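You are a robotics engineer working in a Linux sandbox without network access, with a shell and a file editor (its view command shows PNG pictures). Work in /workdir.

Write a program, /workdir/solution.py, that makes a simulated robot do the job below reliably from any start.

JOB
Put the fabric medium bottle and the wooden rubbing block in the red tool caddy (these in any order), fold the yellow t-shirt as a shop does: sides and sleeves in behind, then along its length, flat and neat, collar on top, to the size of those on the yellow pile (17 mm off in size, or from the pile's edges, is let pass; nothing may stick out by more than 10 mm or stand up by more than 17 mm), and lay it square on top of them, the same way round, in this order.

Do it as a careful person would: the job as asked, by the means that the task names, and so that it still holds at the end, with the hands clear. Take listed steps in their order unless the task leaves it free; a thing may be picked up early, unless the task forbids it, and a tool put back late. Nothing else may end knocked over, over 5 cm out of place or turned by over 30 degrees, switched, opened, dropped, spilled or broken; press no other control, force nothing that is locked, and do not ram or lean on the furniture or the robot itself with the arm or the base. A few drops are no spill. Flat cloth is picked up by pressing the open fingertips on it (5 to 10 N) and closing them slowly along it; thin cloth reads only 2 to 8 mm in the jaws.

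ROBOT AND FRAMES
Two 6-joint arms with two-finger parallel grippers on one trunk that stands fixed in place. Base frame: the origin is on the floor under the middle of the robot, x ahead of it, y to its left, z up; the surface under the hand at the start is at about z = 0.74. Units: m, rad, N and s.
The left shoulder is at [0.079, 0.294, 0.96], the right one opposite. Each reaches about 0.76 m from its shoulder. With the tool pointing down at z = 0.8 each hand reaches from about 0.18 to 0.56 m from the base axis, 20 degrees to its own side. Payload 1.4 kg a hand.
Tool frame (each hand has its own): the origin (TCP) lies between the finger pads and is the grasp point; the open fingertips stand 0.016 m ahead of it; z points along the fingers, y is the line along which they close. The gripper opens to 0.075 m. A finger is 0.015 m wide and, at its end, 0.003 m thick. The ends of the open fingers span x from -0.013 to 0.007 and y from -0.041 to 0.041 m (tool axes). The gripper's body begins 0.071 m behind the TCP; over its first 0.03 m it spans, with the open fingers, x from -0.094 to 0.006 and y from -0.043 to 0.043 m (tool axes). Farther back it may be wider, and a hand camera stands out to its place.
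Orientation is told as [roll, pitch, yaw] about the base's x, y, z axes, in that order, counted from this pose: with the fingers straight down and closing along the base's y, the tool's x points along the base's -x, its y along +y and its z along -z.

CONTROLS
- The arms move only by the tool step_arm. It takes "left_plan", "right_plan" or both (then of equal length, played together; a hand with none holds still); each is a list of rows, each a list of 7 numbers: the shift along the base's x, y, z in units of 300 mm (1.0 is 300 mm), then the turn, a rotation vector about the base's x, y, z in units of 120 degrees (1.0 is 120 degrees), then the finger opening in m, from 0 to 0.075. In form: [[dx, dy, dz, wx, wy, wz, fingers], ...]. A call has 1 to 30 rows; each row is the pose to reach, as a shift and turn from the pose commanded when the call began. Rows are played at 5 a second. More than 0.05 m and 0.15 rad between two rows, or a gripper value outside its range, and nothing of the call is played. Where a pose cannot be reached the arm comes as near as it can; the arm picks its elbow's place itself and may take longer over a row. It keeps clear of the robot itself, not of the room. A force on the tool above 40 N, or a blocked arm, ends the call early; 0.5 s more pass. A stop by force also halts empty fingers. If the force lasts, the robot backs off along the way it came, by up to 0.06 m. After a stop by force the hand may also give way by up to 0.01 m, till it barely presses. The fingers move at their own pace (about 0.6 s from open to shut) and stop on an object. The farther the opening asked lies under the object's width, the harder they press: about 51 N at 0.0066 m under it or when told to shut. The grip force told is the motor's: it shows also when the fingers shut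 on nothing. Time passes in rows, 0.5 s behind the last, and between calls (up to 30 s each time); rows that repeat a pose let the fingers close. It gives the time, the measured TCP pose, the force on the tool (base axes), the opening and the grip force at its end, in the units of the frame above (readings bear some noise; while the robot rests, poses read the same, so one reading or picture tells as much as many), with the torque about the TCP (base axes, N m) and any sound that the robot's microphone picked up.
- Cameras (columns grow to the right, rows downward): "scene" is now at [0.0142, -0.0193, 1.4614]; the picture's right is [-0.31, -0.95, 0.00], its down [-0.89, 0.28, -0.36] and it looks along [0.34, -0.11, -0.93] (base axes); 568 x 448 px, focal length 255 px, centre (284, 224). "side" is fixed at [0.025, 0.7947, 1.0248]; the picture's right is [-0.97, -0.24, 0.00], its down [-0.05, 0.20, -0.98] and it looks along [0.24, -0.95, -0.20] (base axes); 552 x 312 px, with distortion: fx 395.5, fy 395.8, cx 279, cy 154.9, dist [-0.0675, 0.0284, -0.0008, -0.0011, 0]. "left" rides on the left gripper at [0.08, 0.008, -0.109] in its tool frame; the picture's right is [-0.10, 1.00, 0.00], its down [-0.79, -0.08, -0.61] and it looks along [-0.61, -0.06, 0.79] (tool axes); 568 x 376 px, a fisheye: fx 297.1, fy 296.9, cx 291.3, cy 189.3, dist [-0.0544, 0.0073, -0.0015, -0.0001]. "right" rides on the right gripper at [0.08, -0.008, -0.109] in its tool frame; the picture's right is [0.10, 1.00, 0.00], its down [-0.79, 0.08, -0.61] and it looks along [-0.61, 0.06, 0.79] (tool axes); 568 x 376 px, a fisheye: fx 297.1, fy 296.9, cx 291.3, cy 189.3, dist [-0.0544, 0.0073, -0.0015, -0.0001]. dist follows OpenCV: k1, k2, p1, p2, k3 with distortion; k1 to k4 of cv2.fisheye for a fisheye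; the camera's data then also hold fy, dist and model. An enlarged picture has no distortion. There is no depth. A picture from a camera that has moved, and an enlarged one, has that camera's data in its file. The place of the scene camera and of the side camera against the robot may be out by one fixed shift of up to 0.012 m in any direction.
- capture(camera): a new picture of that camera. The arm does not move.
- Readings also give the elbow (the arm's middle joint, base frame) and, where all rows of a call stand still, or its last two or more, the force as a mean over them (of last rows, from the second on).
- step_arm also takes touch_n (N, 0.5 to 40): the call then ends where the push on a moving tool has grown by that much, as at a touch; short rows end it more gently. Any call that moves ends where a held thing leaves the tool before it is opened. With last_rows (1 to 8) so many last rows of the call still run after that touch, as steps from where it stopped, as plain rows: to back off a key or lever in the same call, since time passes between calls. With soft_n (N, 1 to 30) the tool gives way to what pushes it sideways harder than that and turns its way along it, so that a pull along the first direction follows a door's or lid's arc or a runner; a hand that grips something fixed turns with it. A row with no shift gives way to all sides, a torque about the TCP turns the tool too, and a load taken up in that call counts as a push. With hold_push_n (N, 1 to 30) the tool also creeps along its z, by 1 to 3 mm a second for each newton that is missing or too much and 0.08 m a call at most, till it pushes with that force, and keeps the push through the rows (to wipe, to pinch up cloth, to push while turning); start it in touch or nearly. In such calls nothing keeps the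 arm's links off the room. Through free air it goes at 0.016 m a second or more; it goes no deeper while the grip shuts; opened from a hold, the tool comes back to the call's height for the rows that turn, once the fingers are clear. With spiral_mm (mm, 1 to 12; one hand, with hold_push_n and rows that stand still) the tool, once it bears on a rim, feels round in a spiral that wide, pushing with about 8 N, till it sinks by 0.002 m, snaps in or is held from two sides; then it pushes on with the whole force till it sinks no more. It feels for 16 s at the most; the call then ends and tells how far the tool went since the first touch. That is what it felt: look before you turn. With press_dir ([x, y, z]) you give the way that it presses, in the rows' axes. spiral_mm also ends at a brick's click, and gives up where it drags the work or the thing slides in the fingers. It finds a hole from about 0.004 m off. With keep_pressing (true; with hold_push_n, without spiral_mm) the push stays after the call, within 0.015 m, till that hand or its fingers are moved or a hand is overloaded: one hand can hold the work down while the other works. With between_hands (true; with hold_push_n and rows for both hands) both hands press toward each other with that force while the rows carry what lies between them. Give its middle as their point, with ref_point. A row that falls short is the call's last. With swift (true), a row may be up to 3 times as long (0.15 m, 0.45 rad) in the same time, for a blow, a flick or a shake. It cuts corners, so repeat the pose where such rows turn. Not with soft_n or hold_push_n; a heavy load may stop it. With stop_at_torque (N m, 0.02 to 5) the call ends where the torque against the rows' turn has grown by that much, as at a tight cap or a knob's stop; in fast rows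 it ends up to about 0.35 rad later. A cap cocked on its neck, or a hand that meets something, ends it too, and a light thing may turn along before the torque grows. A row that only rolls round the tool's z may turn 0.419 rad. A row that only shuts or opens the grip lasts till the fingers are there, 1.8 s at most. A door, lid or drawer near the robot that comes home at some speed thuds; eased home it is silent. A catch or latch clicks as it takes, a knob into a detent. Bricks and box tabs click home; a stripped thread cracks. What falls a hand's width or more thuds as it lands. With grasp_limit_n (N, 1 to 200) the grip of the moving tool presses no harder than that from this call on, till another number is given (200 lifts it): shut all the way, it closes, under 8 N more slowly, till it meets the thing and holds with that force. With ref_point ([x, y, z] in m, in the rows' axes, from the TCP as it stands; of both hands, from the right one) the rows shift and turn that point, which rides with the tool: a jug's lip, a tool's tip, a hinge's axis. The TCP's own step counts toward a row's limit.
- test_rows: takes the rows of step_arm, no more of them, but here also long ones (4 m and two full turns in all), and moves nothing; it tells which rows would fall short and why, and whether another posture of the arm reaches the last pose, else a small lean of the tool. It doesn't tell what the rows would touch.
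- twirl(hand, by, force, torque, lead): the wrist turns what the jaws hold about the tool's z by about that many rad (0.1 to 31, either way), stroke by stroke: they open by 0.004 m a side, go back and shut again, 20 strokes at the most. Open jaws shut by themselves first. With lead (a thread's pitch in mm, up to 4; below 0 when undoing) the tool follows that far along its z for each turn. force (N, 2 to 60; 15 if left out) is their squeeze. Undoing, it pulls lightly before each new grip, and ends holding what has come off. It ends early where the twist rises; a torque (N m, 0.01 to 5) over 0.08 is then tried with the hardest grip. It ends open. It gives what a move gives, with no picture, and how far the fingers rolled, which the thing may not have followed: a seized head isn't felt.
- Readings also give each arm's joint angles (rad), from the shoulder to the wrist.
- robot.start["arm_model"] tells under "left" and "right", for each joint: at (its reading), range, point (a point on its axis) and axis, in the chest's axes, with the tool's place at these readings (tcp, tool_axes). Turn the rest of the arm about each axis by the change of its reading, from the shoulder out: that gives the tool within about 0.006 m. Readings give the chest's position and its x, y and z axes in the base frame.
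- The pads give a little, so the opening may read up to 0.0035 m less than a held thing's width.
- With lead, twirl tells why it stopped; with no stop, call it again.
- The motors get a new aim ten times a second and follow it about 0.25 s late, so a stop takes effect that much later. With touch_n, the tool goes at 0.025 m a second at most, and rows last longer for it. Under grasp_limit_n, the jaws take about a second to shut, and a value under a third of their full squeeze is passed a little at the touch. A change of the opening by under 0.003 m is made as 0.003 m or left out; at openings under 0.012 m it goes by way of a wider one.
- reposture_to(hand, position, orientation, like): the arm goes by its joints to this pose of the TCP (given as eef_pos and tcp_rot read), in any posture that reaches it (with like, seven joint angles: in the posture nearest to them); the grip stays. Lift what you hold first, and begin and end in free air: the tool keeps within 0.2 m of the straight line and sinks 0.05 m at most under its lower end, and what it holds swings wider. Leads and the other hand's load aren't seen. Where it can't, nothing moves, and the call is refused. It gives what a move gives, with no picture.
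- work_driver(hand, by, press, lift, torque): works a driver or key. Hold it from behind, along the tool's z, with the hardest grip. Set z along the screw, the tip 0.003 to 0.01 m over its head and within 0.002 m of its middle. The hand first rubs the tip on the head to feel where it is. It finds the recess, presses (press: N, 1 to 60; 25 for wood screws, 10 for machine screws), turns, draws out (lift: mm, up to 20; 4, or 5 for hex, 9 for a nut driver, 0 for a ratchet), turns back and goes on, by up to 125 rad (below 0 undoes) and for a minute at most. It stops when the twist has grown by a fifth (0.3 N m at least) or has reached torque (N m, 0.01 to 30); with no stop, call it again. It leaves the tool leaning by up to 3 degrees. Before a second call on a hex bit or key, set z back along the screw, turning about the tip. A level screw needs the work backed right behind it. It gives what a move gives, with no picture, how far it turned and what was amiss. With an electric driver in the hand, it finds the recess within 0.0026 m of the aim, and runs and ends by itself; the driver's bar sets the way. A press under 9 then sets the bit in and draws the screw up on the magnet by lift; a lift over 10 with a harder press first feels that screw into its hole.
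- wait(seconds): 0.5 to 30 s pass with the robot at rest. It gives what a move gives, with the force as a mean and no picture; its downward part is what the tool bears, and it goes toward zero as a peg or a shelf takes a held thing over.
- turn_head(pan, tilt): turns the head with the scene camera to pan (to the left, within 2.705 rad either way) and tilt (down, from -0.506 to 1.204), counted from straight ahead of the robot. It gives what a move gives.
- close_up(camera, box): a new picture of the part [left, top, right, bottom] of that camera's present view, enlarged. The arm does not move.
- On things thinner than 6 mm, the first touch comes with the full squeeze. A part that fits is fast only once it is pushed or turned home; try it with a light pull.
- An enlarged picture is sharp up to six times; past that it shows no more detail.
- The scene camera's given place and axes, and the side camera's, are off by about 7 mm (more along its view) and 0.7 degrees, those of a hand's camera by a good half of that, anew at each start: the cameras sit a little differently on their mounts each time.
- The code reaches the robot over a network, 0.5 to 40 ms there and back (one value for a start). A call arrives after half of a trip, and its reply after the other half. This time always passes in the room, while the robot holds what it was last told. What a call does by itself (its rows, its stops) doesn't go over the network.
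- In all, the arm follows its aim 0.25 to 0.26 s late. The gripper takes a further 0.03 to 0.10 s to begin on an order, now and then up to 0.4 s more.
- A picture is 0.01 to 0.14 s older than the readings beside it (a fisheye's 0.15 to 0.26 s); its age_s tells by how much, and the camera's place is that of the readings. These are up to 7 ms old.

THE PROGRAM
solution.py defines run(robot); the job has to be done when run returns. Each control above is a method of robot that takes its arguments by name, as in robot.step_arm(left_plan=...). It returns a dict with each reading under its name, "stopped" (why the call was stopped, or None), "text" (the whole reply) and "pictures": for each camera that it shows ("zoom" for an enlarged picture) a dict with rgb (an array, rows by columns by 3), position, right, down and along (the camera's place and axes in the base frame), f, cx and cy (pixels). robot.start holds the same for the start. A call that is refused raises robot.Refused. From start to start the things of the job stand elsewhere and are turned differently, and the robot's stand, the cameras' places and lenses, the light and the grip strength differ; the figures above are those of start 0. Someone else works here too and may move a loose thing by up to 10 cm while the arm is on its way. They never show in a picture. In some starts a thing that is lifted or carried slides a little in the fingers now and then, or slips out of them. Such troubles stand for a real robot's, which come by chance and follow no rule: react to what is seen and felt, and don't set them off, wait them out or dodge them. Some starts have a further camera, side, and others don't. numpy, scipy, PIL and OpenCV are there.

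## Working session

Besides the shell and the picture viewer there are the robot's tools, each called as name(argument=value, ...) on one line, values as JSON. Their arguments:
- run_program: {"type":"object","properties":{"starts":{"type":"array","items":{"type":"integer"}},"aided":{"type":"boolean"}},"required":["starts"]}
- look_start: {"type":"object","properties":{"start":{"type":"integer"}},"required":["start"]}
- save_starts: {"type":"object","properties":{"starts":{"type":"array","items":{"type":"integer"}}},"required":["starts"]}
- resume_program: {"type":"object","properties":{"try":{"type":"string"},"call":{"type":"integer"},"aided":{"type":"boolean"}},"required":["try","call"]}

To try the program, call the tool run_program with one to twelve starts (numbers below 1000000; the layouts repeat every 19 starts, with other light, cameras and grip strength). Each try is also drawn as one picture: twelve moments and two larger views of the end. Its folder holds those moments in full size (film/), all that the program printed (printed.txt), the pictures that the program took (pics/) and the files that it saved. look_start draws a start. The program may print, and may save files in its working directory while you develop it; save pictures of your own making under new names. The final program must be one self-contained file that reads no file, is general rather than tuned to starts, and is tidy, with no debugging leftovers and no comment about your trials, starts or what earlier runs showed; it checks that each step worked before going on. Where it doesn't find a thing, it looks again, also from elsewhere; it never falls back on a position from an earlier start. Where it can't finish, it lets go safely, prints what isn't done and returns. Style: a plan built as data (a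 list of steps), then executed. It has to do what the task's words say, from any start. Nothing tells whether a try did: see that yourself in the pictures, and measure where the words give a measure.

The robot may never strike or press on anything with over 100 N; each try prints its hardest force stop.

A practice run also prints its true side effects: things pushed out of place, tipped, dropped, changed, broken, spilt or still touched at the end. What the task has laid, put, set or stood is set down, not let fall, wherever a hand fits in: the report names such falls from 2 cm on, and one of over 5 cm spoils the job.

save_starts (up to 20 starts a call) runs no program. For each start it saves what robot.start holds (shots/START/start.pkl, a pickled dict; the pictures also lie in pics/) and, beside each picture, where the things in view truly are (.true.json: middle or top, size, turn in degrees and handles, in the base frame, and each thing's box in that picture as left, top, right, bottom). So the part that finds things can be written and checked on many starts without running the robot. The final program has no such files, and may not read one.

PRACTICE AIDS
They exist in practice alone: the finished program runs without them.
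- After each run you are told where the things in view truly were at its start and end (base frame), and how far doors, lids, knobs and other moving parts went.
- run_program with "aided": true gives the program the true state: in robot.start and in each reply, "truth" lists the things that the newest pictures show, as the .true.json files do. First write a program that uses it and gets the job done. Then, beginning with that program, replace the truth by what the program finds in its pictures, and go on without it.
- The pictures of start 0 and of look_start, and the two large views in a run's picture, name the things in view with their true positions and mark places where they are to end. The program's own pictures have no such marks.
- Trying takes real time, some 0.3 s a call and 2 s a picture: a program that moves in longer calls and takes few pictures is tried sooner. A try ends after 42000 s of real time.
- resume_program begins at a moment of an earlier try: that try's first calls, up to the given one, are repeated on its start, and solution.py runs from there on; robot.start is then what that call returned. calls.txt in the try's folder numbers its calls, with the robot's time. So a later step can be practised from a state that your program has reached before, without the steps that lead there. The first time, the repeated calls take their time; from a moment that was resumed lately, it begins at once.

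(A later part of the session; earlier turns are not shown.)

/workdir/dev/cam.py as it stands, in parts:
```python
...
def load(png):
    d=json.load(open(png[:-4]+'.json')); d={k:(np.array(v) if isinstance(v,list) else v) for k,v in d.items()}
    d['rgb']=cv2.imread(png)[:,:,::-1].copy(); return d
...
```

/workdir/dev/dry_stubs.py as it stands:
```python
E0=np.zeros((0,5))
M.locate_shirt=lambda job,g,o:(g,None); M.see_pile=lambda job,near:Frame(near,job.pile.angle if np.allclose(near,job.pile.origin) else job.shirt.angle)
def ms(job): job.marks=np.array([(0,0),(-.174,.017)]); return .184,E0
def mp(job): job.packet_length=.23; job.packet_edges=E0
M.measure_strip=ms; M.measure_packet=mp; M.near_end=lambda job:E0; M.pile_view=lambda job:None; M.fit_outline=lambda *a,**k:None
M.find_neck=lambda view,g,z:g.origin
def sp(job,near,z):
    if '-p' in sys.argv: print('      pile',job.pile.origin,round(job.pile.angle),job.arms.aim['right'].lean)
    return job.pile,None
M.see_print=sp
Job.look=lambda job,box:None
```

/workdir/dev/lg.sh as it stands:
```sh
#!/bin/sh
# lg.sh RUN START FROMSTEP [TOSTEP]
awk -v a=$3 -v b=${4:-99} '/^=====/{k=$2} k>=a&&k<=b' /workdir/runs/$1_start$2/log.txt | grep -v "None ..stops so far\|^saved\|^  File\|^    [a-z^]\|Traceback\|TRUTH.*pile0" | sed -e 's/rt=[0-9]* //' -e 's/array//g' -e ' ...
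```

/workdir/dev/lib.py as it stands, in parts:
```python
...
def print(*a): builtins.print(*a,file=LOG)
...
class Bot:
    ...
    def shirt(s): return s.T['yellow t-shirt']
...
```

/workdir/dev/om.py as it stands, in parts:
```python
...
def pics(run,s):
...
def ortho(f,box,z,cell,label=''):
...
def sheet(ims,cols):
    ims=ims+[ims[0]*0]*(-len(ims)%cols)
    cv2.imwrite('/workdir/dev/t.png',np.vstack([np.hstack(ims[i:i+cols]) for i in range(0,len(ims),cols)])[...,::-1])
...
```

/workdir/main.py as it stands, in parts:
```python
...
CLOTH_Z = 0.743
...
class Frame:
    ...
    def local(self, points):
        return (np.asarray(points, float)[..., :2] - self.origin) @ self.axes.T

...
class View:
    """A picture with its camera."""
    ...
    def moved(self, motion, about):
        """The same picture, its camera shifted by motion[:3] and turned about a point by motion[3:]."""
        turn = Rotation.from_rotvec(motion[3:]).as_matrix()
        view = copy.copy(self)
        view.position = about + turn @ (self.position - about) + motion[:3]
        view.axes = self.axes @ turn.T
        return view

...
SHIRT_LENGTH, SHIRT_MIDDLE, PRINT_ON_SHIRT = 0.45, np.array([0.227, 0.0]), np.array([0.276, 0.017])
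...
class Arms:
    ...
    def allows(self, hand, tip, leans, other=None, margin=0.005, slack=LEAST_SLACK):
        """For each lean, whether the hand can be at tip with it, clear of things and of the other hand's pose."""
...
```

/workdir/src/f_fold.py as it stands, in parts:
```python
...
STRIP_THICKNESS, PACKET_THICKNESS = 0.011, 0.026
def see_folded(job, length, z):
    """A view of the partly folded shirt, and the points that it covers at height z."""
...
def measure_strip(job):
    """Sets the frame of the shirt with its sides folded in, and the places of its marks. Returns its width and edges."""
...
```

View /workdir/dev/t.png

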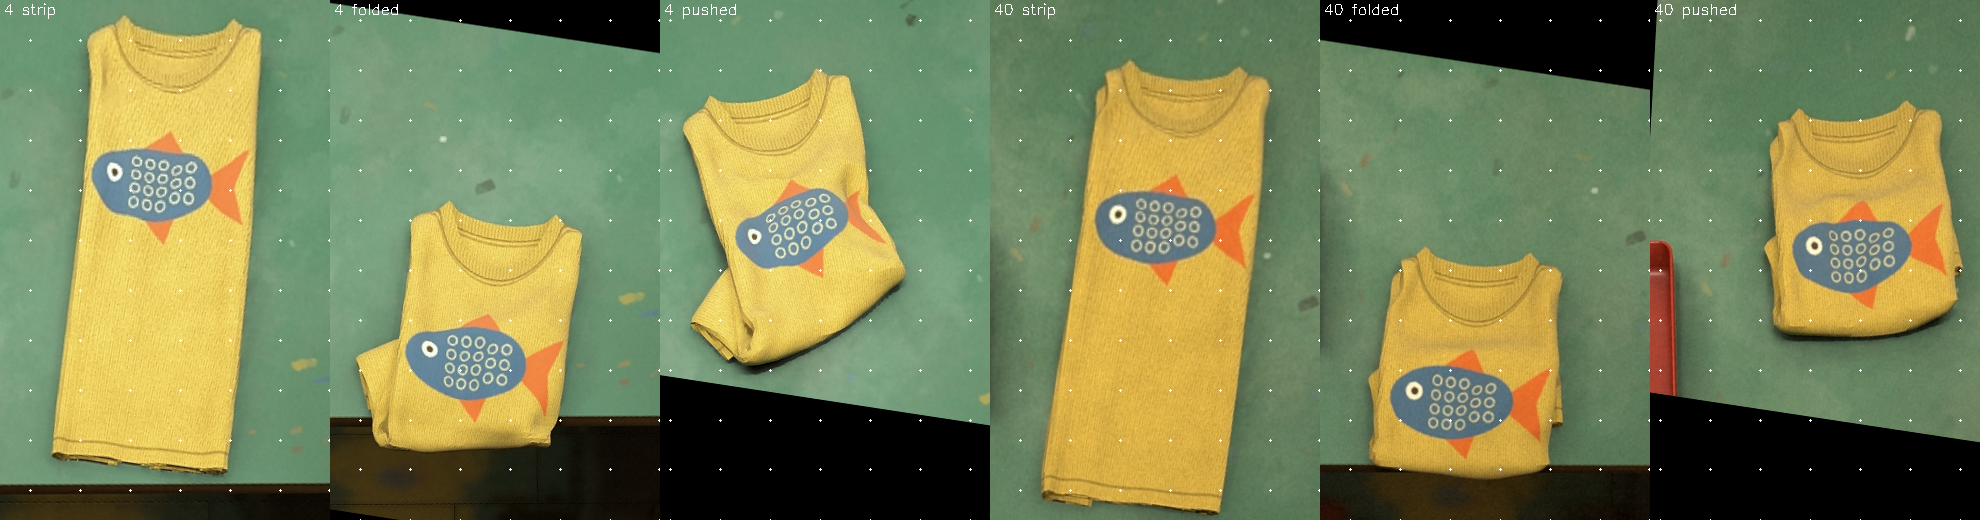

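```bash
cd /workdir; grep -H "^width" runs/03[456]_start*/log.txt | cut -c1-60; grep -h "TRUTH done yellow" runs/036_start10/log.txt; ls shots | head -3; cat shots/0/pics/*scene.true.json | python3 -c "
import sys,json
for t in json.load(sys.stdin): print(t)" | cut -c1-600; diff dev/src_035/f_fold.py src/f_fold.py | head -80
```

```text
runs/034_start10/log.txt:width 0.16360507735545846 Frame(ori
runs/034_start12/log.txt:width 0.16348605919167392 Frame(ori
runs/034_start18/log.txt:width 0.16522670990537977 Frame(ori
runs/034_start2/log.txt:width 0.17380229183765783 Frame(orig
runs/034_start4/log.txt:width 0.16174888975861035 Frame(orig
runs/034_start9/log.txt:width 0.1650831951908651 Frame(origi
runs/035_start10/log.txt:width 0.17229038154469642 Frame(ori
runs/035_start12/log.txt:width 0.17329799553082173 Frame(ori
runs/035_start18/log.txt:width 0.17493766395835914 Frame(ori
runs/035_start2/log.txt:width 0.17278194580591788 Frame(orig
runs/035_start4/log.txt:width 0.1690443142585893 Frame(origi
runs/036_start10/log.txt:width 0.17183164174849153 Frame(ori
runs/036_start28/log.txt:width 0.16901405265536693 Frame(ori
runs/036_start4/log.txt:width 0.1674873309533803 Frame(origi
runs/036_start40/log.txt:width 0.17441312092939015 Frame(ori
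runs/036_start7/log.txt:width 0.170773886522557 Frame(origin
TRUTH done yellow t-shirt {'centre': [0.33, -0.082, 0.792], 'corners': [[0.222, -0.007, 0.789], [0.236, -0.174, 0.788], [0.439, -0.169, 0.81], [0.435, 0.007, 0.793]], 'top_z': 0.813, 'own_corners': [[0.417, -0.057, 0.79], [0.427, -0.105, 0.789], [0.377, -0.023, 0.793], [0.368, -0.139, 0.801]], 'lies_open': 0.27, 'neck': [0.443, -0.083, 0.785]}
0
1
10
time_s
things
92c92,93
< TRAILING = {"left": -30, "right": 0}
---
> # For each hand: how much farther it goes before it turns back, and how it leans as it does.
> TURNING, TRAILING = {"left": 0.008, "right": 0.024}, {"left": -30, "right": 0}
156,157c157,158
<         ways[hand] += [Pose(raised(crease.at((HEM_POINT[0] + u, -aside)), CLOTH_Z + height), lean, 0.0)
<                        for aside, height in ZIGZAG]
---
>         ways[hand] += [Pose(raised(crease.at((HEM_POINT[0] + u, -aside - TURNING[hand] * (aside > 0.19))), CLOTH_Z + height),
>                             lean, 0.0) for aside, height in ZIGZAG]
172c173
< STRIP_THICKNESS, PACKET_THICKNESS = 0.011, 0.024
---
> STRIP_THICKNESS, PACKET_THICKNESS = 0.011, 0.026
196,208d196
< def find_collar(view, guess, z):
<     """The point between the collar's tips, which lie at height z near the origin of a frame."""
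<     patches = cloth_patches(view, box_round(guess.origin, 0.13), [z], 0.002)
<     if not patches:
<         raise Trouble("the collar is not in view")
<     points = np.vstack(patches)
<     for _ in range(2):
<         u, v = guess.local(points).T
<         tips = [points[np.where((abs(side * v - 0.055) < 0.028) & (u < 0.07), u, -1).argmax()] for side in (1, -1)]
<         guess = Frame(np.mean(tips, 0), guess.angle)
<     return guess.origin
< 
< 
257c245
< FOLD_FROM_COLLAR, PINCH_ASIDE = 0.222, 0.055
---
> FOLD_FROM_COLLAR, PINCH_ASIDE = 0.225, 0.06
260,264c248,252
< # The way of the held fold as (distance toward the collar, height): up and on till the hem stands on
< # its edge, then back, which tips the hem over. Both ends stay on the table, and so the sides stay in.
< TUCKING = [(0.005, 0.035), (0.06, 0.115), (0.135, 0.162), (0.06, 0.152), (-0.1, 0.15), (-0.135, 0.1), (-0.15, 0.06)]
< # The last steps of the way as (length, height); before each, the collar half is turned into line.
< ALIGNING = [(0.018, 0.035), (0.017, 0.016)]
---
> # The way of the held fold as (distance from its farthest or nearest place, height): up and on, which draws the hem
> # after it, then back over the hem half. It stays low, so that the sides and sleeves stay in.
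> RISING = [(-0.03, 0.065), (0.0, 0.1)]
> TUCKING = [(0.075, 0.1), (0.037, 0.06), (0.012, 0.03), (0.0, 0.018)]
> FOLD_RANGE, FOLD_ADVANCE = (0.262, 0.525), 0.06
279,294d266
< def follow_collar(job, held, z):
<     """Sets the frame of the held shirt by where the hands are and where its collar is seen, at height z."""
<     grip = np.mean(list(held.values()), 0)
<     hands = np.mean([job.arms.measured(hand).tip[:2] for hand in HANDS], 0)
<     guess = Frame(hands, job.shirt.angle).shifted(job.marks[0] - grip - (RIDGE, 0))
<     collar = find_collar(job.look(box_round(guess.origin, 0.14)), guess, z)
<     job.shirt = frame_through([job.marks[0], grip], [collar, hands])
< 
< 
< def draw_to(job, goal, z):
<     """Moves the hands, at height z, as the held shirt has to move to lie at goal."""
<     carry_cloth(job, {hand: [replace(aim, tip=raised(goal.at(job.shirt.local(aim.tip)), z))]
<                       for hand, aim in job.arms.aim.items()}, 0.012)
<     job.shirt = goal
< 
< 
296c268
<     """Lifts the middle of the shirt and lays the collar half over the hem half."""
---
>     """Lifts the middle of the shirt and lays the collar half over the hem half, whose end is left curled under."""
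299c271
<     strip, held = job.shirt, pinch_across(job, -FOLD_FROM_COLLAR, outline, FOUR_PLIES)
---
>     held = pinch_across(job, -FOLD_FROM_COLLAR, outline, FOUR_PLIES)
301,303c273,278
<     ways = {hand: [held_pose(hand, strip.at((u - FOLD_FROM_COLLAR, held[hand][1] + 0.002 * side)), CLOTH_Z + height)
<                    for u, height in TUCKING] for hand, side in SIDES.items()}
<     carry_cloth(job, {hand: way[:3] for hand, way in ways.items()}, 0.03)
---
>     fold = job.shirt.shifted((-FOLD_FROM_COLLAR, 0))
>     nearest = max(FOLD_RANGE[0], job.table_edge - 0.005) - fold.origin[0]
>     farthest = np.clip(FOLD_RANGE[1] - fold.origin[0], 0.0, FOLD_ADVANCE)
>     way = [(0.0, 0.03)] + [(max(farthest + u, 0.0), height) for u, height in RISING] + [(nearest + u, height) for u, height in TUCKING]
>     carry_cloth(job, {hand: [held_pose(hand, fold.at((u, held[hand][1] + 0.002 * side)), CLOTH_Z + height) for u, height in way]
```

```bash
cd /workdir; python3 -c "
import json,glob
for t in json.load(open(glob.glob('shots/0/pics/*scene.true.json')[0]))['things']: print(t)" | cut -c1-700; python3 - <<'E'
import sys; sys.path.insert(0,'/workdir/dev')
from om import *
ims=[]
for s in ('10','28','7','40'):
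    P=[(p,e) for p,e in pics('036',s) if e[3:]==('close_up','scene') and e[1]=='done']
    ims+=[ortho(P[0][0],(.19,.53,-.27,.07) if s!='40' else (.19,.53,-.32,.02),.79,.0007,s+' done')]
ims=[cv2.resize(i,(486,486)) for i in ims]
sheet(ims,4)
E
```

```text
{'name': 'fabric medium bottle', 'centre': [0.211, 0.114, 0.79], 'size': [0.04, 0.04, 0.1], 'yaw': -95.0, 'tilt': 0, 'foot_top_z': [0.74, 0.84], 'box': [202, 253, 224, 273]}
{'name': 'tool caddy', 'top': [0.348, 0.245, 0.744], 'size': [0.124, 0.184], 'yaw': -90.0}
{'name': 'wooden rubbing block', 'centre': [0.313, 0.108, 0.757], 'size': [0.042, 0.07, 0.034], 'yaw': -74.0, 'tilt': 0, 'foot_top_z': [0.74, 0.774], 'box': [197, 217, 223, 246]}
{'name': 'yellow t-shirt', 'centre': [0.424, -0.14, 0.742], 'corners': [[0.193, 0.027, 0.742], [0.193, -0.306, 0.742], [0.539, -0.392, 0.743], [0.539, 0.112, 0.743]], 'top_z': 0.748, 'own_corners': [[0.193, 0.027, 0.742], [0.193, -0.306, 0.742], [0.539, -0.392, 0.743], [0.539, 0.112, 0.743]], 'lies_open': 1.0, 'neck': [0.627, -0.14, 0.742], 'box': [192, 122, 358, 263]}
{'name': 'red tool caddy', 'centre': [0.348, 0.245, 0.76], 'size': [0.13, 0.19, 0.04], 'yaw': -90.0, 'tilt': 0, 'foot_top_z': [0.74, 0.78], 'box': [129, 198, 190, 273]}
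```

View /workdir/dev/t.png

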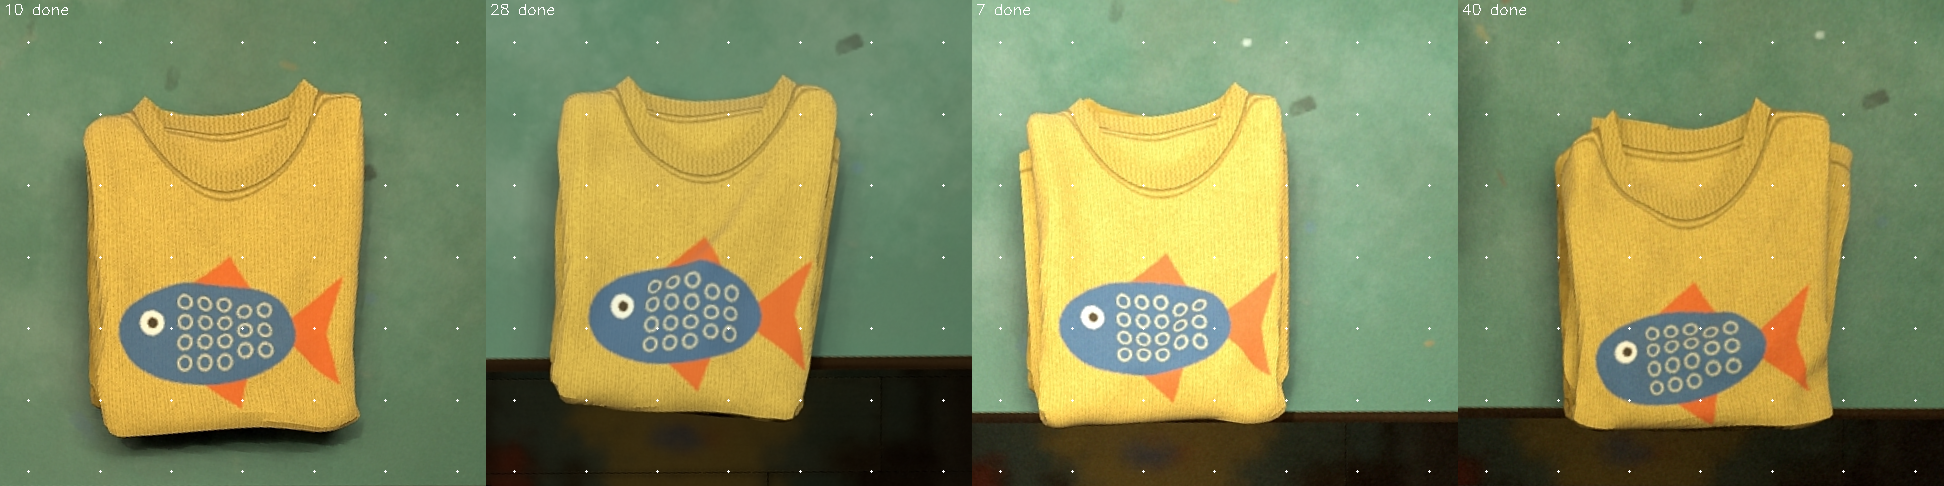

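```bash
cd /workdir; diff dev/src_034/f_fold.py dev/src_035/f_fold.py | sed -n 1,40p; python3 - <<'E'
import sys; sys.path.insert(0,'/workdir/dev')
from om import *
import pickle, main as M
class J: pass
for run,ss in (('034',(10,12,18,2,4,9)),('035',(10,12,18,2,4)),('036',(10,28,4,40,7))):
  for s in ss:
    P=[(p,e) for p,e in pics(run,s) if e[3:]==('close_up','scene') and 'see_folded' in e[2] and e[0]=='6']
    st=pickle.load(open(f'/workdir/runs/{run}_start{s}/state5.pkl','rb'))
    v=View(load(P[0][0])); v=v.moved(st['scene_error'],v.position)
    job=J(); job.shirt=st['shirt']; job.look=lambda box:v
    view,points=see_folded(job,SHIRT_LENGTH,CLOTH_Z+.4*STRIP_THICKNESS)
    try: measure_strip(job)
    except Exception as e: print(e); continue
    u,w=job.shirt.local(points).T
    print(run,s,'L',[round(w[abs(u-x)<.003].max()*1000) for x in (-.41,-.35,-.28,-.22,-.15,-.1,-.05)],'R',[round(w[abs(u-x)<.003].min()*1000) for x in (-.41,-.35,-.28,-.22,-.15,-.1,-.05)],'collar v',round(job.marks[0][1]*1000),'print',(job.marks[1]*1000).round(),'len',round(-u.min()*1000))
E
```

```text
86c86
< NEAREST_HEM, STRIP_ANGLE, STRIP_Y = 0.245, -5.0, -0.04
---
> HEM_RANGE, STRIP_ANGLE, STRIP_Y = (0.245, 0.303), -5.0, -0.04
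90,91c90,91
< ZIGZAG = [(-0.06, 0.355)] * 4 + [(0.025, 0.316), (0.147, 0.234), (0.217, 0.166),
<                                  (0.184, 0.166), (0.095, 0.052), (0.06, 0.026), (RIDGE, 0.012)]
---
> ZIGZAG = [(-0.06, 0.355)] * 4 + [(0.025, 0.316), (0.158, 0.236), (0.235, 0.172),
>                                  (0.196, 0.172), (0.1, 0.055), (0.06, 0.026), (RIDGE, 0.012)]
149c149
<     crease = Frame(np.array([max(job.table_edge + 0.005, NEAREST_HEM), STRIP_Y]), STRIP_ANGLE)
---
>     crease = Frame(np.array([np.clip(job.table_edge + 0.02, *HEM_RANGE), STRIP_Y]), STRIP_ANGLE)
161d160
<     job.hook("reversal")
263c262,264
< TUCKING = [(0.005, 0.035), (0.06, 0.115), (0.135, 0.162), (0.06, 0.152), (-0.1, 0.15), (-0.14, 0.1), (-0.165, 0.04), (-0.19, 0.016)]
---
> TUCKING = [(0.005, 0.035), (0.06, 0.115), (0.135, 0.162), (0.06, 0.152), (-0.1, 0.15), (-0.135, 0.1), (-0.15, 0.06)]
> # The last steps of the way as (length, height); before each, the collar half is turned into line.
> ALIGNING = [(0.018, 0.035), (0.017, 0.016)]
277a279,294
> def follow_collar(job, held, z):
>     """Sets the frame of the held shirt by where the hands are and where its collar is seen, at height z."""
>     grip = np.mean(list(held.values()), 0)
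>     hands = np.mean([job.arms.measured(hand).tip[:2] for hand in HANDS], 0)
>     guess = Frame(hands, job.shirt.angle).shifted(job.marks[0] - grip - (RIDGE, 0))
>     collar = find_collar(job.look(box_round(guess.origin, 0.14)), guess, z)
>     job.shirt = frame_through([job.marks[0], grip], [collar, hands])
> 
> 
> def draw_to(job, goal, z):
>     """Moves the hands, at height z, as the held shirt has to move to lie at goal."""
>     carry_cloth(job, {hand: [replace(aim, tip=raised(goal.at(job.shirt.local(aim.tip)), z))]
>                       for hand, aim in job.arms.aim.items()}, 0.012)
>     job.shirt = goal
> 
> 
282c299
034 10 L [83, 84, 80, 79, 79, 89, 85] R [-81, -82, -83, -83, -83, -82, -82] collar v -2 print [-161.    6.] len 438
034 12 L [85, 83, 80, 80, 79, 92, 82] R [-80, -81, -83, -82, -82, -82, -84] collar v -12 print [-165.    2.] len 442
034 18 L [86, 86, 83, 80, 81, 79, 78] R [-86, -83, -85, -83, -81, -81, -80] collar v -13 print [-162.    5.] len 444
034 2 L [85, 89, 86, 85, 85, 88, 90] R [-83, -86, -88, -87, -87, -87, -86] collar v 2 print [-161.   20.] len 443
034 4 L [85, 84, 82, 77, 78, 84, 74] R [-81, -82, -83, -82, -80, -78, -79] collar v -11 print [-164.    3.] len 437
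034 9 L [82, 84, 83, 82, 79, 81, 85] R [-92, -78, -84, -85, -83, -81, -79] collar v -5 print [-163.    4.] len 430
035 10 L [87, 86, 85, 85, 86, 89, 88] R [-83, -84, -87, -89, -87, -86, -85] collar v 0 print [-173.   16.] len 444
035 12 L [89, 87, 84, 84, 87, 88, 94] R [-82, -85, -88, -89, -88, -86, -84] collar v 16 print [-165.   17.] len 445
035 18 L [92, 91, 89, 87, 85, 86, 82] R [-96, -90, -89, -88, -86, -85, -84] collar v -6 print [-162.   12.] len 444
035 2 L [89, 87, 86, 86, 85, 87, 89] R [-82, -85, -89, -91, -86, -84, -83] collar v -3 print [-165.   16.] len 440
035 4 L [87, 87, 85, 84, 83, 85, 87] R [-85, -86, -86, -86, -84, -82, -83] collar v 2 print [-164.   15.] len 435
036 10 L [86, 86, 85, 83, 85, 90, 93] R [-83, -84, -85, -87, -88, -87, -87] collar v 2 print [-166.   13.] len 438
036 28 L [85, 86, 86, 85, 81, 84, 91] R [-83, -85, -86, -87, -86, -82, -81] collar v 0 print [-165.    7.] len 435
036 4 L [89, 87, 84, 82, 82, 82, 87] R [-83, -85, -86, -85, -83, -81, -79] collar v 1 print [-165.   16.] len 437
036 40 L [92, 91, 89, 86, 84, 86, 88] R [-90, -89, -89, -88, -87, -85, -79] collar v 4 print [-166.   14.] len 443
036 7 L [90, 90, 88, 84, 82, 82, 86] R [-91, -90, -87, -85, -84, -82, -80] collar v -1 print [-164.    9.] len 440
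```

```bash
cd /workdir; for s in 10 28 7 40; do echo == $s; W=150 dev/lg.sh 036 $s 7 9 | grep "^held\|measure_packet\|^LAY\|^misses\|grip<pinch"; done; cat dev/an70.py; python3 dev/an70.py 036 40,28
```

```text
== 10
 > measure_packet (Frame(origin=([ 0.4659, -0.1439]), angle=-3.835773633463367), np.float64(0.2288))
 > measure_packet (Frame(origin=([ 0.7169, -0.0962]), angle=-3.025645734406518), np.float64(0.2305))
misses {'left': ([-0.0025, -0.0025, 0. ]), 'right': ([-0.001 , 0.0004, 0. ])}
held {'left': ([-0.2014, 0.0536]), 'right': ([-0.2001, -0.0583])}
#193 t=229.1 grip<pinch n=1 L p=[ 0.5186 -0.0321 0.7477] e=[ 4 -6 6] lean=[-99 40 4] F=[6.6, -0.9, 7.6] w=0.006 g=57.2
#193 t=229.1 grip<pinch n=1 R p=[ 0.514 -0.1439 0.748 ] e=[6 2 6] lean=[78 37 -4] F=[-1.2, -2.6, 9.5] w=0.0051 g=56.3
LAY Frame(origin=([ 0.347, -0.084]), angle=np.float64(-0.8394577602563851)) [-0.004 0.003]
LAY steer -0.5966208728803433
LAY Frame(origin=([ 0.347, -0.084]), angle=np.float64(-0.8744926999206326)) [-0.004 -0.004]
LAY steer 0.19887362429339395
LAY Frame(origin=([ 0.3469, -0.0848]), angle=np.float64(-0.6414105861844147)) [-0.003 -0.001]
LAY steer 0.3977472485868121
== 28
 > measure_packet (Frame(origin=([ 0.4973, -0.1659]), angle=-11.093549094007017), np.float64(0.2369))
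 > measure_packet (Frame(origin=([ 0.7362, -0.1092]), angle=-5.656493430483908), np.float64(0.2365))
misses {'left': ([ 0.0098, -0.0021, 0. ]), 'right': ([0.0016, 0.0003, 0. ])}
misses {'left': ([-0.0059, 0.002 , 0. ]), 'right': ([0.0002, 0.0002, 0. ])}
misses {'left': ([ 0.0031, -0.0012, 0. ]), 'right': ([0.0007, 0.0009, 0. ])}
misses {'left': ([0.0003, 0. , 0. ]), 'right': ([-0.0007, -0.0004, 0. ])}
held {'left': ([-0.2057, 0.0564]), 'right': ([-0.2054, -0.0572])}
#215 t=246.7 grip<pinch n=1 L p=[ 0.537 -0.0328 0.748 ] e=[ 8 -7 6] lean=[-92 36 0] F=[6.7, -2.3, 9.3] w=0.0047 g=57.9
#215 t=246.7 grip<pinch n=1 R p=[ 0.5261 -0.1458 0.7485] e=[7 5 6] lean=[78 38 1] F=[1.9, 0.0, 8.6] w=0.0078 g=16.7
LAY Frame(origin=([ 0.3646, -0.0681]), angle=np.float64(-5.205042997245447)) [-0.009 0.001]
LAY steer -0.19384704602497024
LAY Frame(origin=([ 0.365 , -0.0675]), angle=np.float64(-4.459021680055916)) [-0.01 -0.003]
LAY steer 0.3876940920498554
LAY Frame(origin=([ 0.3772, -0.0677]), angle=np.float64(-4.4274022051442365)) [-0.021 -0.004]
LAY steer 1.1630822761496282
== 7
 > measure_packet (Frame(origin=([ 0.4706, -0.168 ]), angle=-10.885201246777836), np.float64(0.2324))
 > measure_packet (Frame(origin=([ 0.7279, -0.0995]), angle=-2.852223318704217), np.float64(0.2377))
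misses {'left': ([-0.0004, -0.0045, 0. ]), 'right': ([0.0009, 0.002 , 0. ])}
held {'left': ([-0.2074, 0.0544]), 'right': ([-0.2068, -0.0564])}
#197 t=242.2 grip<pinch n=1 L p=[ 0.5235 -0.0348 0.7468] e=[ 3 -3 6] lean=[-86 35 5] F=[-1.7, 3.0, 7.9] w=0.0073 g=11.4
#197 t=242.2 grip<pinch n=1 R p=[ 0.5186 -0.1455 0.7479] e=[5 4 6] lean=[78 37 2] F=[-1.5, -0.2, 8.1] w=0.007 g=25.3
LAY Frame(origin=([ 0.3511, -0.0823]), angle=np.float64(-1.8524117458412068)) [-0.011 -0.012]
LAY steer 2.3143886141483443
LAY Frame(origin=([ 0.3513, -0.0824]), angle=np.float64(-2.0236094623845577)) [-0.007 -0.011]
LAY steer 4.435911510450994
LAY Frame(origin=([ 0.3513, -0.0824]), angle=np.float64(-2.0236094623845577)) [-0.007 -0.005]
LAY steer 5.400240099679461
== 40
 > measure_packet (Frame(origin=([ 0.465, -0.14 ]), angle=-7.628921280001296), np.float64(0.225))
 > measure_packet (Frame(origin=([ 0.7085, -0.1557]), angle=0.7085107548486542), np.float64(0.227))
misses {'left': ([0.0069, 0.0015, 0. ]), 'right': ([ 0.0004, -0.0027, 0. ])}
misses {'left': ([-0.0031, 0.0039, 0. ]), 'right': ([-0.0002, 0.0004, 0. ])}
misses {'left': ([-0.0004, -0.0027, 0. ]), 'right': ([0.0015, 0.0008, 0. ])}
misses {'left': ([0.0015, 0.0007, 0. ]), 'right': ([ 0.001 , -0.0009, 0. ])}
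held {'left': ([-0.1978, 0.0564]), 'right': ([-0.1956, -0.0595])}
#256 t=285.0 grip<pinch n=1 L p=[ 0.51 -0.1018 0.7479] e=[ 5 -7 6] lean=[-86 34 -1] F=[5.2, -2.6, 9.4] w=0.0073 g=10.0
#256 t=285.0 grip<pinch n=1 R p=[ 0.5136 -0.2176 0.748 ] e=[6 2 6] lean=[78 37 -3] F=[-5.4, -0.4, 8.4] w=0.0068 g=31.2
LAY Frame(origin=([ 0.3409, -0.1509]), angle=np.float64(1.4867364052927872)) [-0.028 0.025]
LAY steer -5.048667927048601
LAY Frame(origin=([ 0.3407, -0.1509]), angle=np.float64(1.299572075018312)) [-0.019 0.009]
LAY steer -6.0
LAY Frame(origin=([ 0.3407, -0.1509]), angle=np.float64(1.299572075018312)) [-0.017 0.006]
LAY steer -6.0
import sys; sys.path[:0]=['/workdir/dev','/workdir']
from om import *
run=sys.argv[1]; ims=[]
for s in sys.argv[2].split(','):
    P=pics(run,s)
    fs=[p for p,e in P if e[0]=='9' and e[3:]==('close_up','scene')]
    pre=[p for p,e in P if e[0]=='7' and e[3:]==('close_up','scene')][-1]
    import pickle
    d=pickle.load(open(f'/workdir/runs/{run}_start{s}/state8.pkl','rb'))
    x,y=d['pile'].origin; a,b=d['shirt'].at((-.115,0))
    ims.append(ortho(pre,(a-.17,a+.17,b-.15,b+.15),.755,.001,s+' packet'))
    for k in (1,2,3,4,-1):
        ims.append(ortho(fs[k],(x-.14,x+.2,y-.15,y+.15),.79,.001,f'{s} {k}'))
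sheet([i[:339,:299] for i in ims],6)
```

View /workdir/dev/t.png

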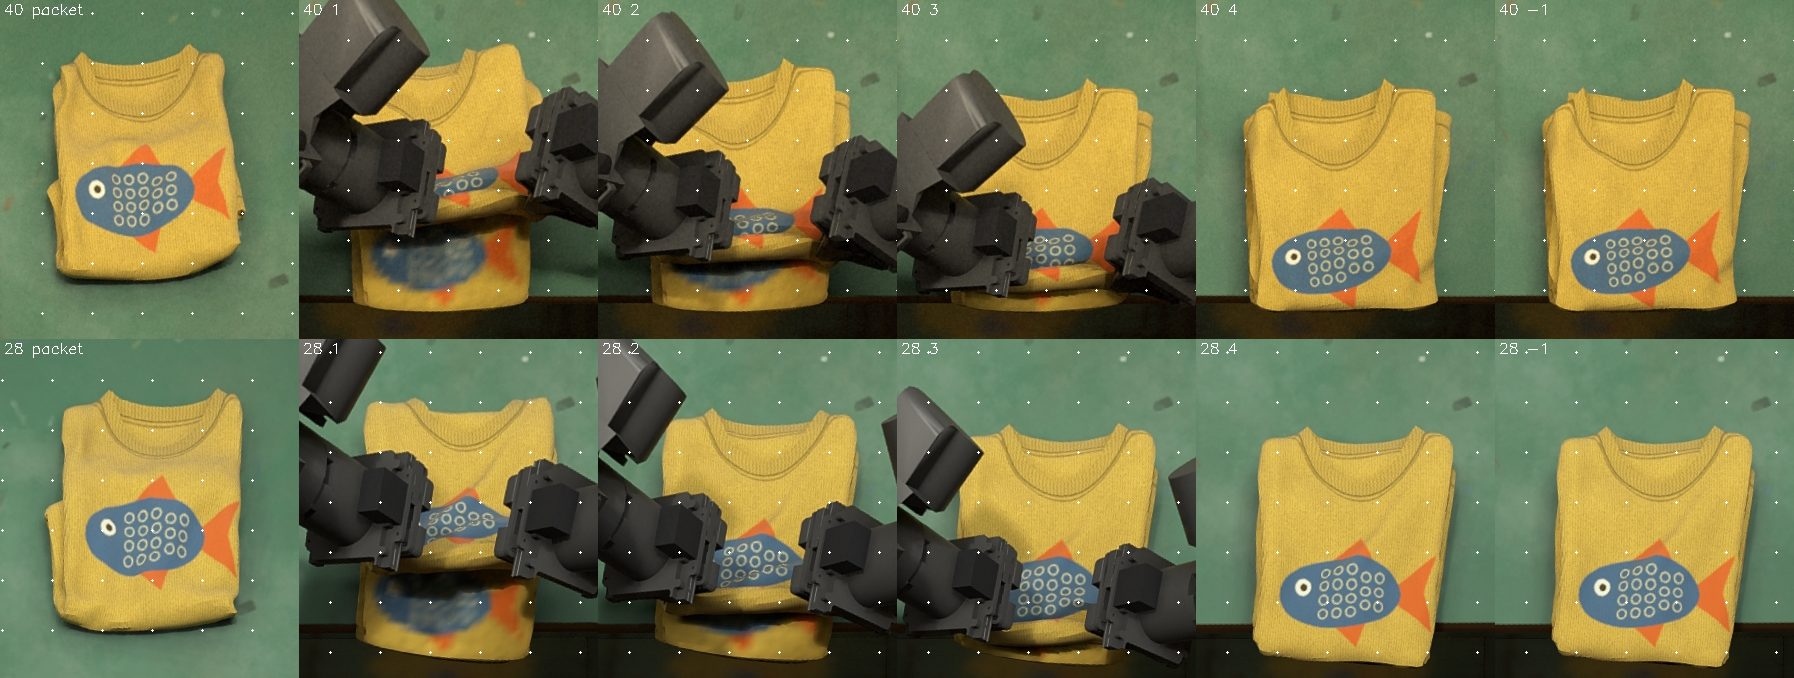

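```bash
cd /workdir; cat dev/dry.py | head -80; python3 - <<'E'
import sys; sys.path.insert(0,'/workdir')
from main import *
import pickle
st=pickle.load(open('runs/036_start40/state9.pkl','rb')); arms=st['arms']; arms.errors['right']*=0
arms.obstacles.pop('pile'); arms.obstacles.pop('wall')
for pitch in (-6,-12,-20,-28):
    print('pitch',pitch,'max pile angle; columns x=.32...52')
    for y in np.arange(-.05,-.62,-.05):
        row=[]
        for x in np.arange(.32,.53,.04):
            yaws=np.arange(50,135)
            ok=arms.allows('right',np.array([x,y,.75]),[(w,pitch,0) for w in yaws],slack=.016)
            row.append(f'{yaws[ok].min()-90:4d}..{yaws[ok].max()-90:3d}' if ok.any() else '    --   ')
        print(f'{y:.2f}',*row)
E
```

```text
"""kinematic dry run of the cloth steps with vision stubbed"""
import sys,pickle,time; sys.path[:0]=['/workdir/dev','/workdir']
import numpy as np, main as M
from main import *
np.set_printoptions(precision=3,suppress=True,linewidth=190)
XY=[(.193,-.14),(.243,-.19),(.293,-.29),(.193,-.19),(.343,-.14),(.193,-.19),(.243,-.14),(.293,-.19),(.293,-.24),(.343,-.19),(.243,-.19),(.243,-.24),(.193,-.24),(.343,-.14),(.293,-.29),(.243,-.24),(.293,-.14),(.193,-.24),(.193,-.09)]
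P=[(.338,-.506,10),(.424,-.567,-5),(.425,-.682,3),(.321,-.572,14),(.444,-.469,-2),(.379,-.571,-4),(.395,-.537,-5),(.44,-.583,-4),(.416,-.618,8),(.498,-.587,1),(.368,-.542,-5),(.406,-.611,10),(.345,-.611,5),(.501,-.533,5),(.483,-.669,-10),(.394,-.614,-16),(.391,-.537,-1),(.324,-.644,5),(.404,-.485,-1)]
LAY={k:XY[k]+P[k] for k in range(19)}; LAY[98]=(.343,-.24,.51,-.64,8); LAY[99]=(.293,-.29,.49,-.69,-12)
V='-v' in sys.argv; Q='-q' in sys.argv
class Mock:
    class Refused(Exception): pass
    def __init__(s):
        s.start=pickle.load(open('/workdir/shots/0/start.pkl','rb')); s.st=dict(s.start,stopped=None,text=''); s.t=0; s.reset()
    def reset(s): s.stat=dict(slackL=9,slackR=9,gap=9,room=9,turn=0)
    def pose(s,h):
        turn=Rotation.from_euler('xyz',s.st[h+'_tcp_rot']).as_matrix()@FINGERS_DOWN
        return np.array(s.st[h+'_eef_pos'])+turn@TCP_TO_TIP,turn
    def test_rows(s,**k): return {'text':'every row is in reach'}
    def reposture_to(s,hand,position,orientation,like):
        s.st[hand+'_eef_pos']=np.array(position); s.st[hand+'_tcp_rot']=np.array(orientation); s.cmd.pop(hand,None); return dict(s.st)
    cmd={}
    def step_arm(s,**kw):
        hs=[h for h in HANDS if h+'_plan' in kw]; base={h:(np.array(s.st[h+'_eef_pos'])-s.cmd.pop(h,0)*UP,Rotation.from_euler('xyz',s.st[h+'_tcp_rot'])) for h in hs}
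        n=len(kw[hs[0]+'_plan'])
        for i in range(n):
            for h in hs:
                r=kw[h+'_plan'][i]; p=base[h][0]+np.array(r[:3])*.3; R=Rotation.from_rotvec(np.array(r[3:6])*np.radians(120))*base[h][1]
                prev=np.array(kw[h+'_plan'][i-1]) if i else np.zeros(7)
                assert np.linalg.norm(np.array(r[:3])-prev[:3])*.3<.05,(h,i)
                turn=(R*Rotation.from_euler('xyz',s.st[h+'_tcp_rot']).inv()).magnitude(); assert turn<.15,turn
                s.st[h+'_eef_pos']=p; s.st[h+'_tcp_rot']=R.as_euler('xyz'); s.st[h+'_width']=max(r[6],.003); s.st[h+'_wrist_force']=[0,0,12]
                if 'hold_push_n' in kw: s.st[h+'_eef_pos']=p+((job.pile_top+.003 if action.__name__ in('fetch_pile',) else .7475)-s.pose(h)[0][2])*UP; s.cmd[h]=.006
            sh={h:arm_shape(h,s.pose(h)[0],s.pose(h)[1][None]) for h in HANDS}
            gap=(np.linalg.norm(sh['left'][0][0][:,None]-sh['right'][0][0],axis=2)-ARM_ROOM-ARM_ROOM[:,None]).min()
            room=min((np.linalg.norm((q:=sh[h][0][0][-len(PART_ROOM):])-np.clip(q,lo,hi),axis=1)-PART_ROOM).min() for h in HANDS for nm,(lo,hi) in [*job.arms.obstacles.items(),('p',PLATFORM)] if nm!='pile')
            for k,v in dict(slackL=sh['left'][1][0],slackR=sh['right'][1][0],gap=gap,room=room).items(): s.stat[k]=min(s.stat[k],round(float(v),3))
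            if V and (i%3==2 or i==n-1 or min(sh[h][1][0] for h in hs)<.005):
                job.arms.reading=s.st; print('   ',*[f"{h[0]} {job.arms.measured(h).tip} {job.arms.measured(h).lean.round()} {s.st[h+'_width']:.3f}" for h in hs],round(gap,3),round(room,3),[round(float(sh[h][1][0]),3) for h in hs])
        s.t+=n*.2+.5; return dict(s.st)
M.print=lambda *a:None
exec(open('/workdir/dev/dry_stubs.py').read())
for k in [int(a) for a in sys.argv[1:] if a[0]!='-'] or LAY:
    x0,yc,px,py,pa=LAY[k]; m=Mock(); job=Job(m); job.arms.park(rise=0)
    job.shirt=Frame(np.array([x0,yc]),0.); job.table_edge=x0-.045; job.pile_home=Frame(np.array([px,py]),pa); job.set_pile(job.pile_home,PILE_Z)
    job.arms.obstacles['wall']=((-1,-2,0),(2,yc-.542,2)); job.avoid('caddy',np.array([x0+.155,yc+.385])+CORNERS*CADDY_SIZE,.78)
    job.avoid('bottle',np.array([x0+.105,yc+.393])+CORNERS*.024,.844)
    job.sight=lambda *a:None; job.hook=lambda *a:None
    print('==',k,LAY[k])
    for name,action,*a in PLAN[3:]:
        m.reset(); t0=m.t; c0=time.process_time()
        if V: print(name)
        try: action(job,*a)
        except Trouble as e: print('  TROUBLE',name,e); break
        st=m.stat
        if not Q or min(st['slackL'],st['slackR'])<.012 or st['gap']<-.005 or st['room']<-.003:
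            print(f'  {action.__name__:15s} t={m.t-t0:.0f} cpu={time.process_time()-c0:.1f}',m.stat,*([job.pile.origin,round(job.pile.angle)] if 'pile' in action.__name__ else [job.arms.aim[h].tip for h in HANDS]+[job.arms.aim[h].lean.round() for h in HANDS] if 'take' in action.__name__ else []))
pitch -6 max pile angle; columns x=.32...52
-0.05  -40.. 44  -40.. 44  -40.. 44  -35.. 44    9.. 44   37.. 44
-0.10  -40.. 44  -40.. 44  -40.. 44  -40.. 44  -24.. 44   13.. 44
-0.15  -40.. 44  -40.. 44  -40.. 44  -40.. 44  -40.. 44   -9.. 44
-0.20  -40.. 44  -40.. 44  -40.. 44  -40.. 44  -40.. 44  -29.. 43
-0.25  -40.. 44  -40.. 44  -40.. 42  -40.. 40  -40.. 39  -40.. 37
-0.30  -40.. 37  -40.. 35  -40.. 34  -40.. 33  -40.. 32  -40.. 31
-0.35  -40.. 25  -40.. 25  -40.. 25  -40.. 25  -40.. 25  -40.. 25
-0.40  -40.. 15  -40.. 16  -40.. 17  -40.. 18  -40.. 18  -40.. 19
-0.45  -40..  5  -40..  7  -40..  9  -40.. 11  -40.. 12  -40.. 13
-0.50  -40.. -4  -40.. -1  -40..  2  -40..  4  -40..  6  -34..  7
-0.55  -40..-11  -40.. -7  -40.. -4  -40.. -2  -40..  0  -20..  2
-0.60  -40..-17  -40..-13  -40..-10  -40.. -7  -33.. -5   -3.. -3
pitch -12 max pile angle; columns x=.32...52
-0.05  -40.. 44  -40.. 44  -40.. 44   -6.. 44   17.. 44   37.. 44
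-0.10  -40.. 44  -40.. 44  -40.. 44  -40.. 44   -5.. 44   18.. 44
-0.15  -40.. 44  -40.. 44  -40.. 44  -40.. 44  -28.. 44    1.. 44
-0.20  -40.. 44  -40.. 44  -40.. 44  -40.. 44  -40.. 44  -14.. 44
-0.25  -40.. 44  -40.. 44  -40.. 44  -40.. 42  -40.. 41  -26.. 39
-0.30  -40.. 40  -40.. 38  -40.. 36  -40.. 35  -40.. 34  -34.. 33
-0.35  -40.. 29  -40.. 28  -40.. 28  -40.. 27  -40.. 27  -38.. 27
-0.40  -40.. 18  -40.. 19  -40.. 19  -40.. 20  -40.. 20  -38.. 21
-0.45  -40..  8  -40.. 10  -40.. 11  -40.. 13  -40.. 14  -35.. 14
-0.50  -40.. -1  -40..  2  -40..  4  -40..  6  -40..  7  -29..  9
-0.55  -40.. -8  -40.. -5  -40.. -3  -40..  0  -40..  2  -20..  3
-0.60  -40..-15  -40..-11  -40.. -8  -40.. -6  -32.. -4   -9.. -2
pitch -20 max pile angle; columns x=.32...52
-0.05  -40.. 44  -40.. 44   -9.. 44   10.. 44   24.. 44   37.. 44
-0.10  -40.. 44  -40.. 44  -40.. 44  -12.. 44    7.. 44   23.. 44
-0.15  -40.. 44  -40.. 44  -40.. 44  -36.. 44   -9.. 44    9.. 44
-0.20  -40.. 44  -40.. 44  -40.. 44  -40.. 44  -25.. 44   -3.. 44
-0.25  -40.. 44  -40.. 44  -40.. 44  -40.. 44  -38.. 43  -13.. 41
-0.30  -40.. 44  -40.. 41  -40.. 39  -40.. 37  -40.. 36  -21.. 35
-0.35  -40.. 33  -40.. 31  -40.. 30  -40.. 30  -40.. 29  -26.. 29
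-0.40  -40.. 22  -40.. 22  -40.. 22  -40.. 22  -40.. 22  -28.. 22
-0.45  -40.. 11  -40.. 13  -40.. 14  -40.. 15  -40.. 16  -27.. 16
-0.50  -40..  2  -40..  4  -40..  6  -40..  8  -40..  9  -24.. 10
-0.55  -40.. -6  -40.. -3  -40..  0  -40..  2  -37..  3  -20..  5
-0.60  -40..-12  -40.. -9  -40.. -6  -40.. -4  -30.. -2  -13..  0
pitch -28 max pile angle; columns x=.32...52
-0.05    4.. 44   22.. 44   40.. 44     --        --        --   
-0.10  -35.. 44  -17.. 44   40.. 44   44.. 44   44.. 44   44.. 44
-0.15  -40.. 44  -40.. 44  -37.. 44  -16.. 44    1.. 44   14.. 44
-0.20  -40.. 44  -40.. 44  -40.. 44  -32.. 44  -12.. 44    3.. 44
-0.25  -40.. 44  -40.. 44  -40.. 44  -40.. 44  -23.. 44   -6.. 42
-0.30  -40.. 44  -40.. 44  -40.. 41  -40.. 39  -31.. 38  -13.. 36
-0.35  -40.. 36  -40.. 34  -40.. 33  -40.. 32  -36.. 31  -18.. 30
-0.40  -40.. 25  -40.. 24  -40.. 24  -40.. 24  -39.. 24  -21.. 24
-0.45  -40.. 14  -40.. 15  -40.. 16  -40.. 16  -39.. 17  -22.. 17
-0.50  -40..  4  -40..  6  -40..  8  -40..  9  -36.. 11  -21.. 11
-0.55  -40.. -4  -40.. -1  -40..  1  -40..  3  -33..  5  -19..  6
-0.60  -40..-11  -40.. -8  -40.. -5  -40.. -3  -28.. -1  -14..  1
```

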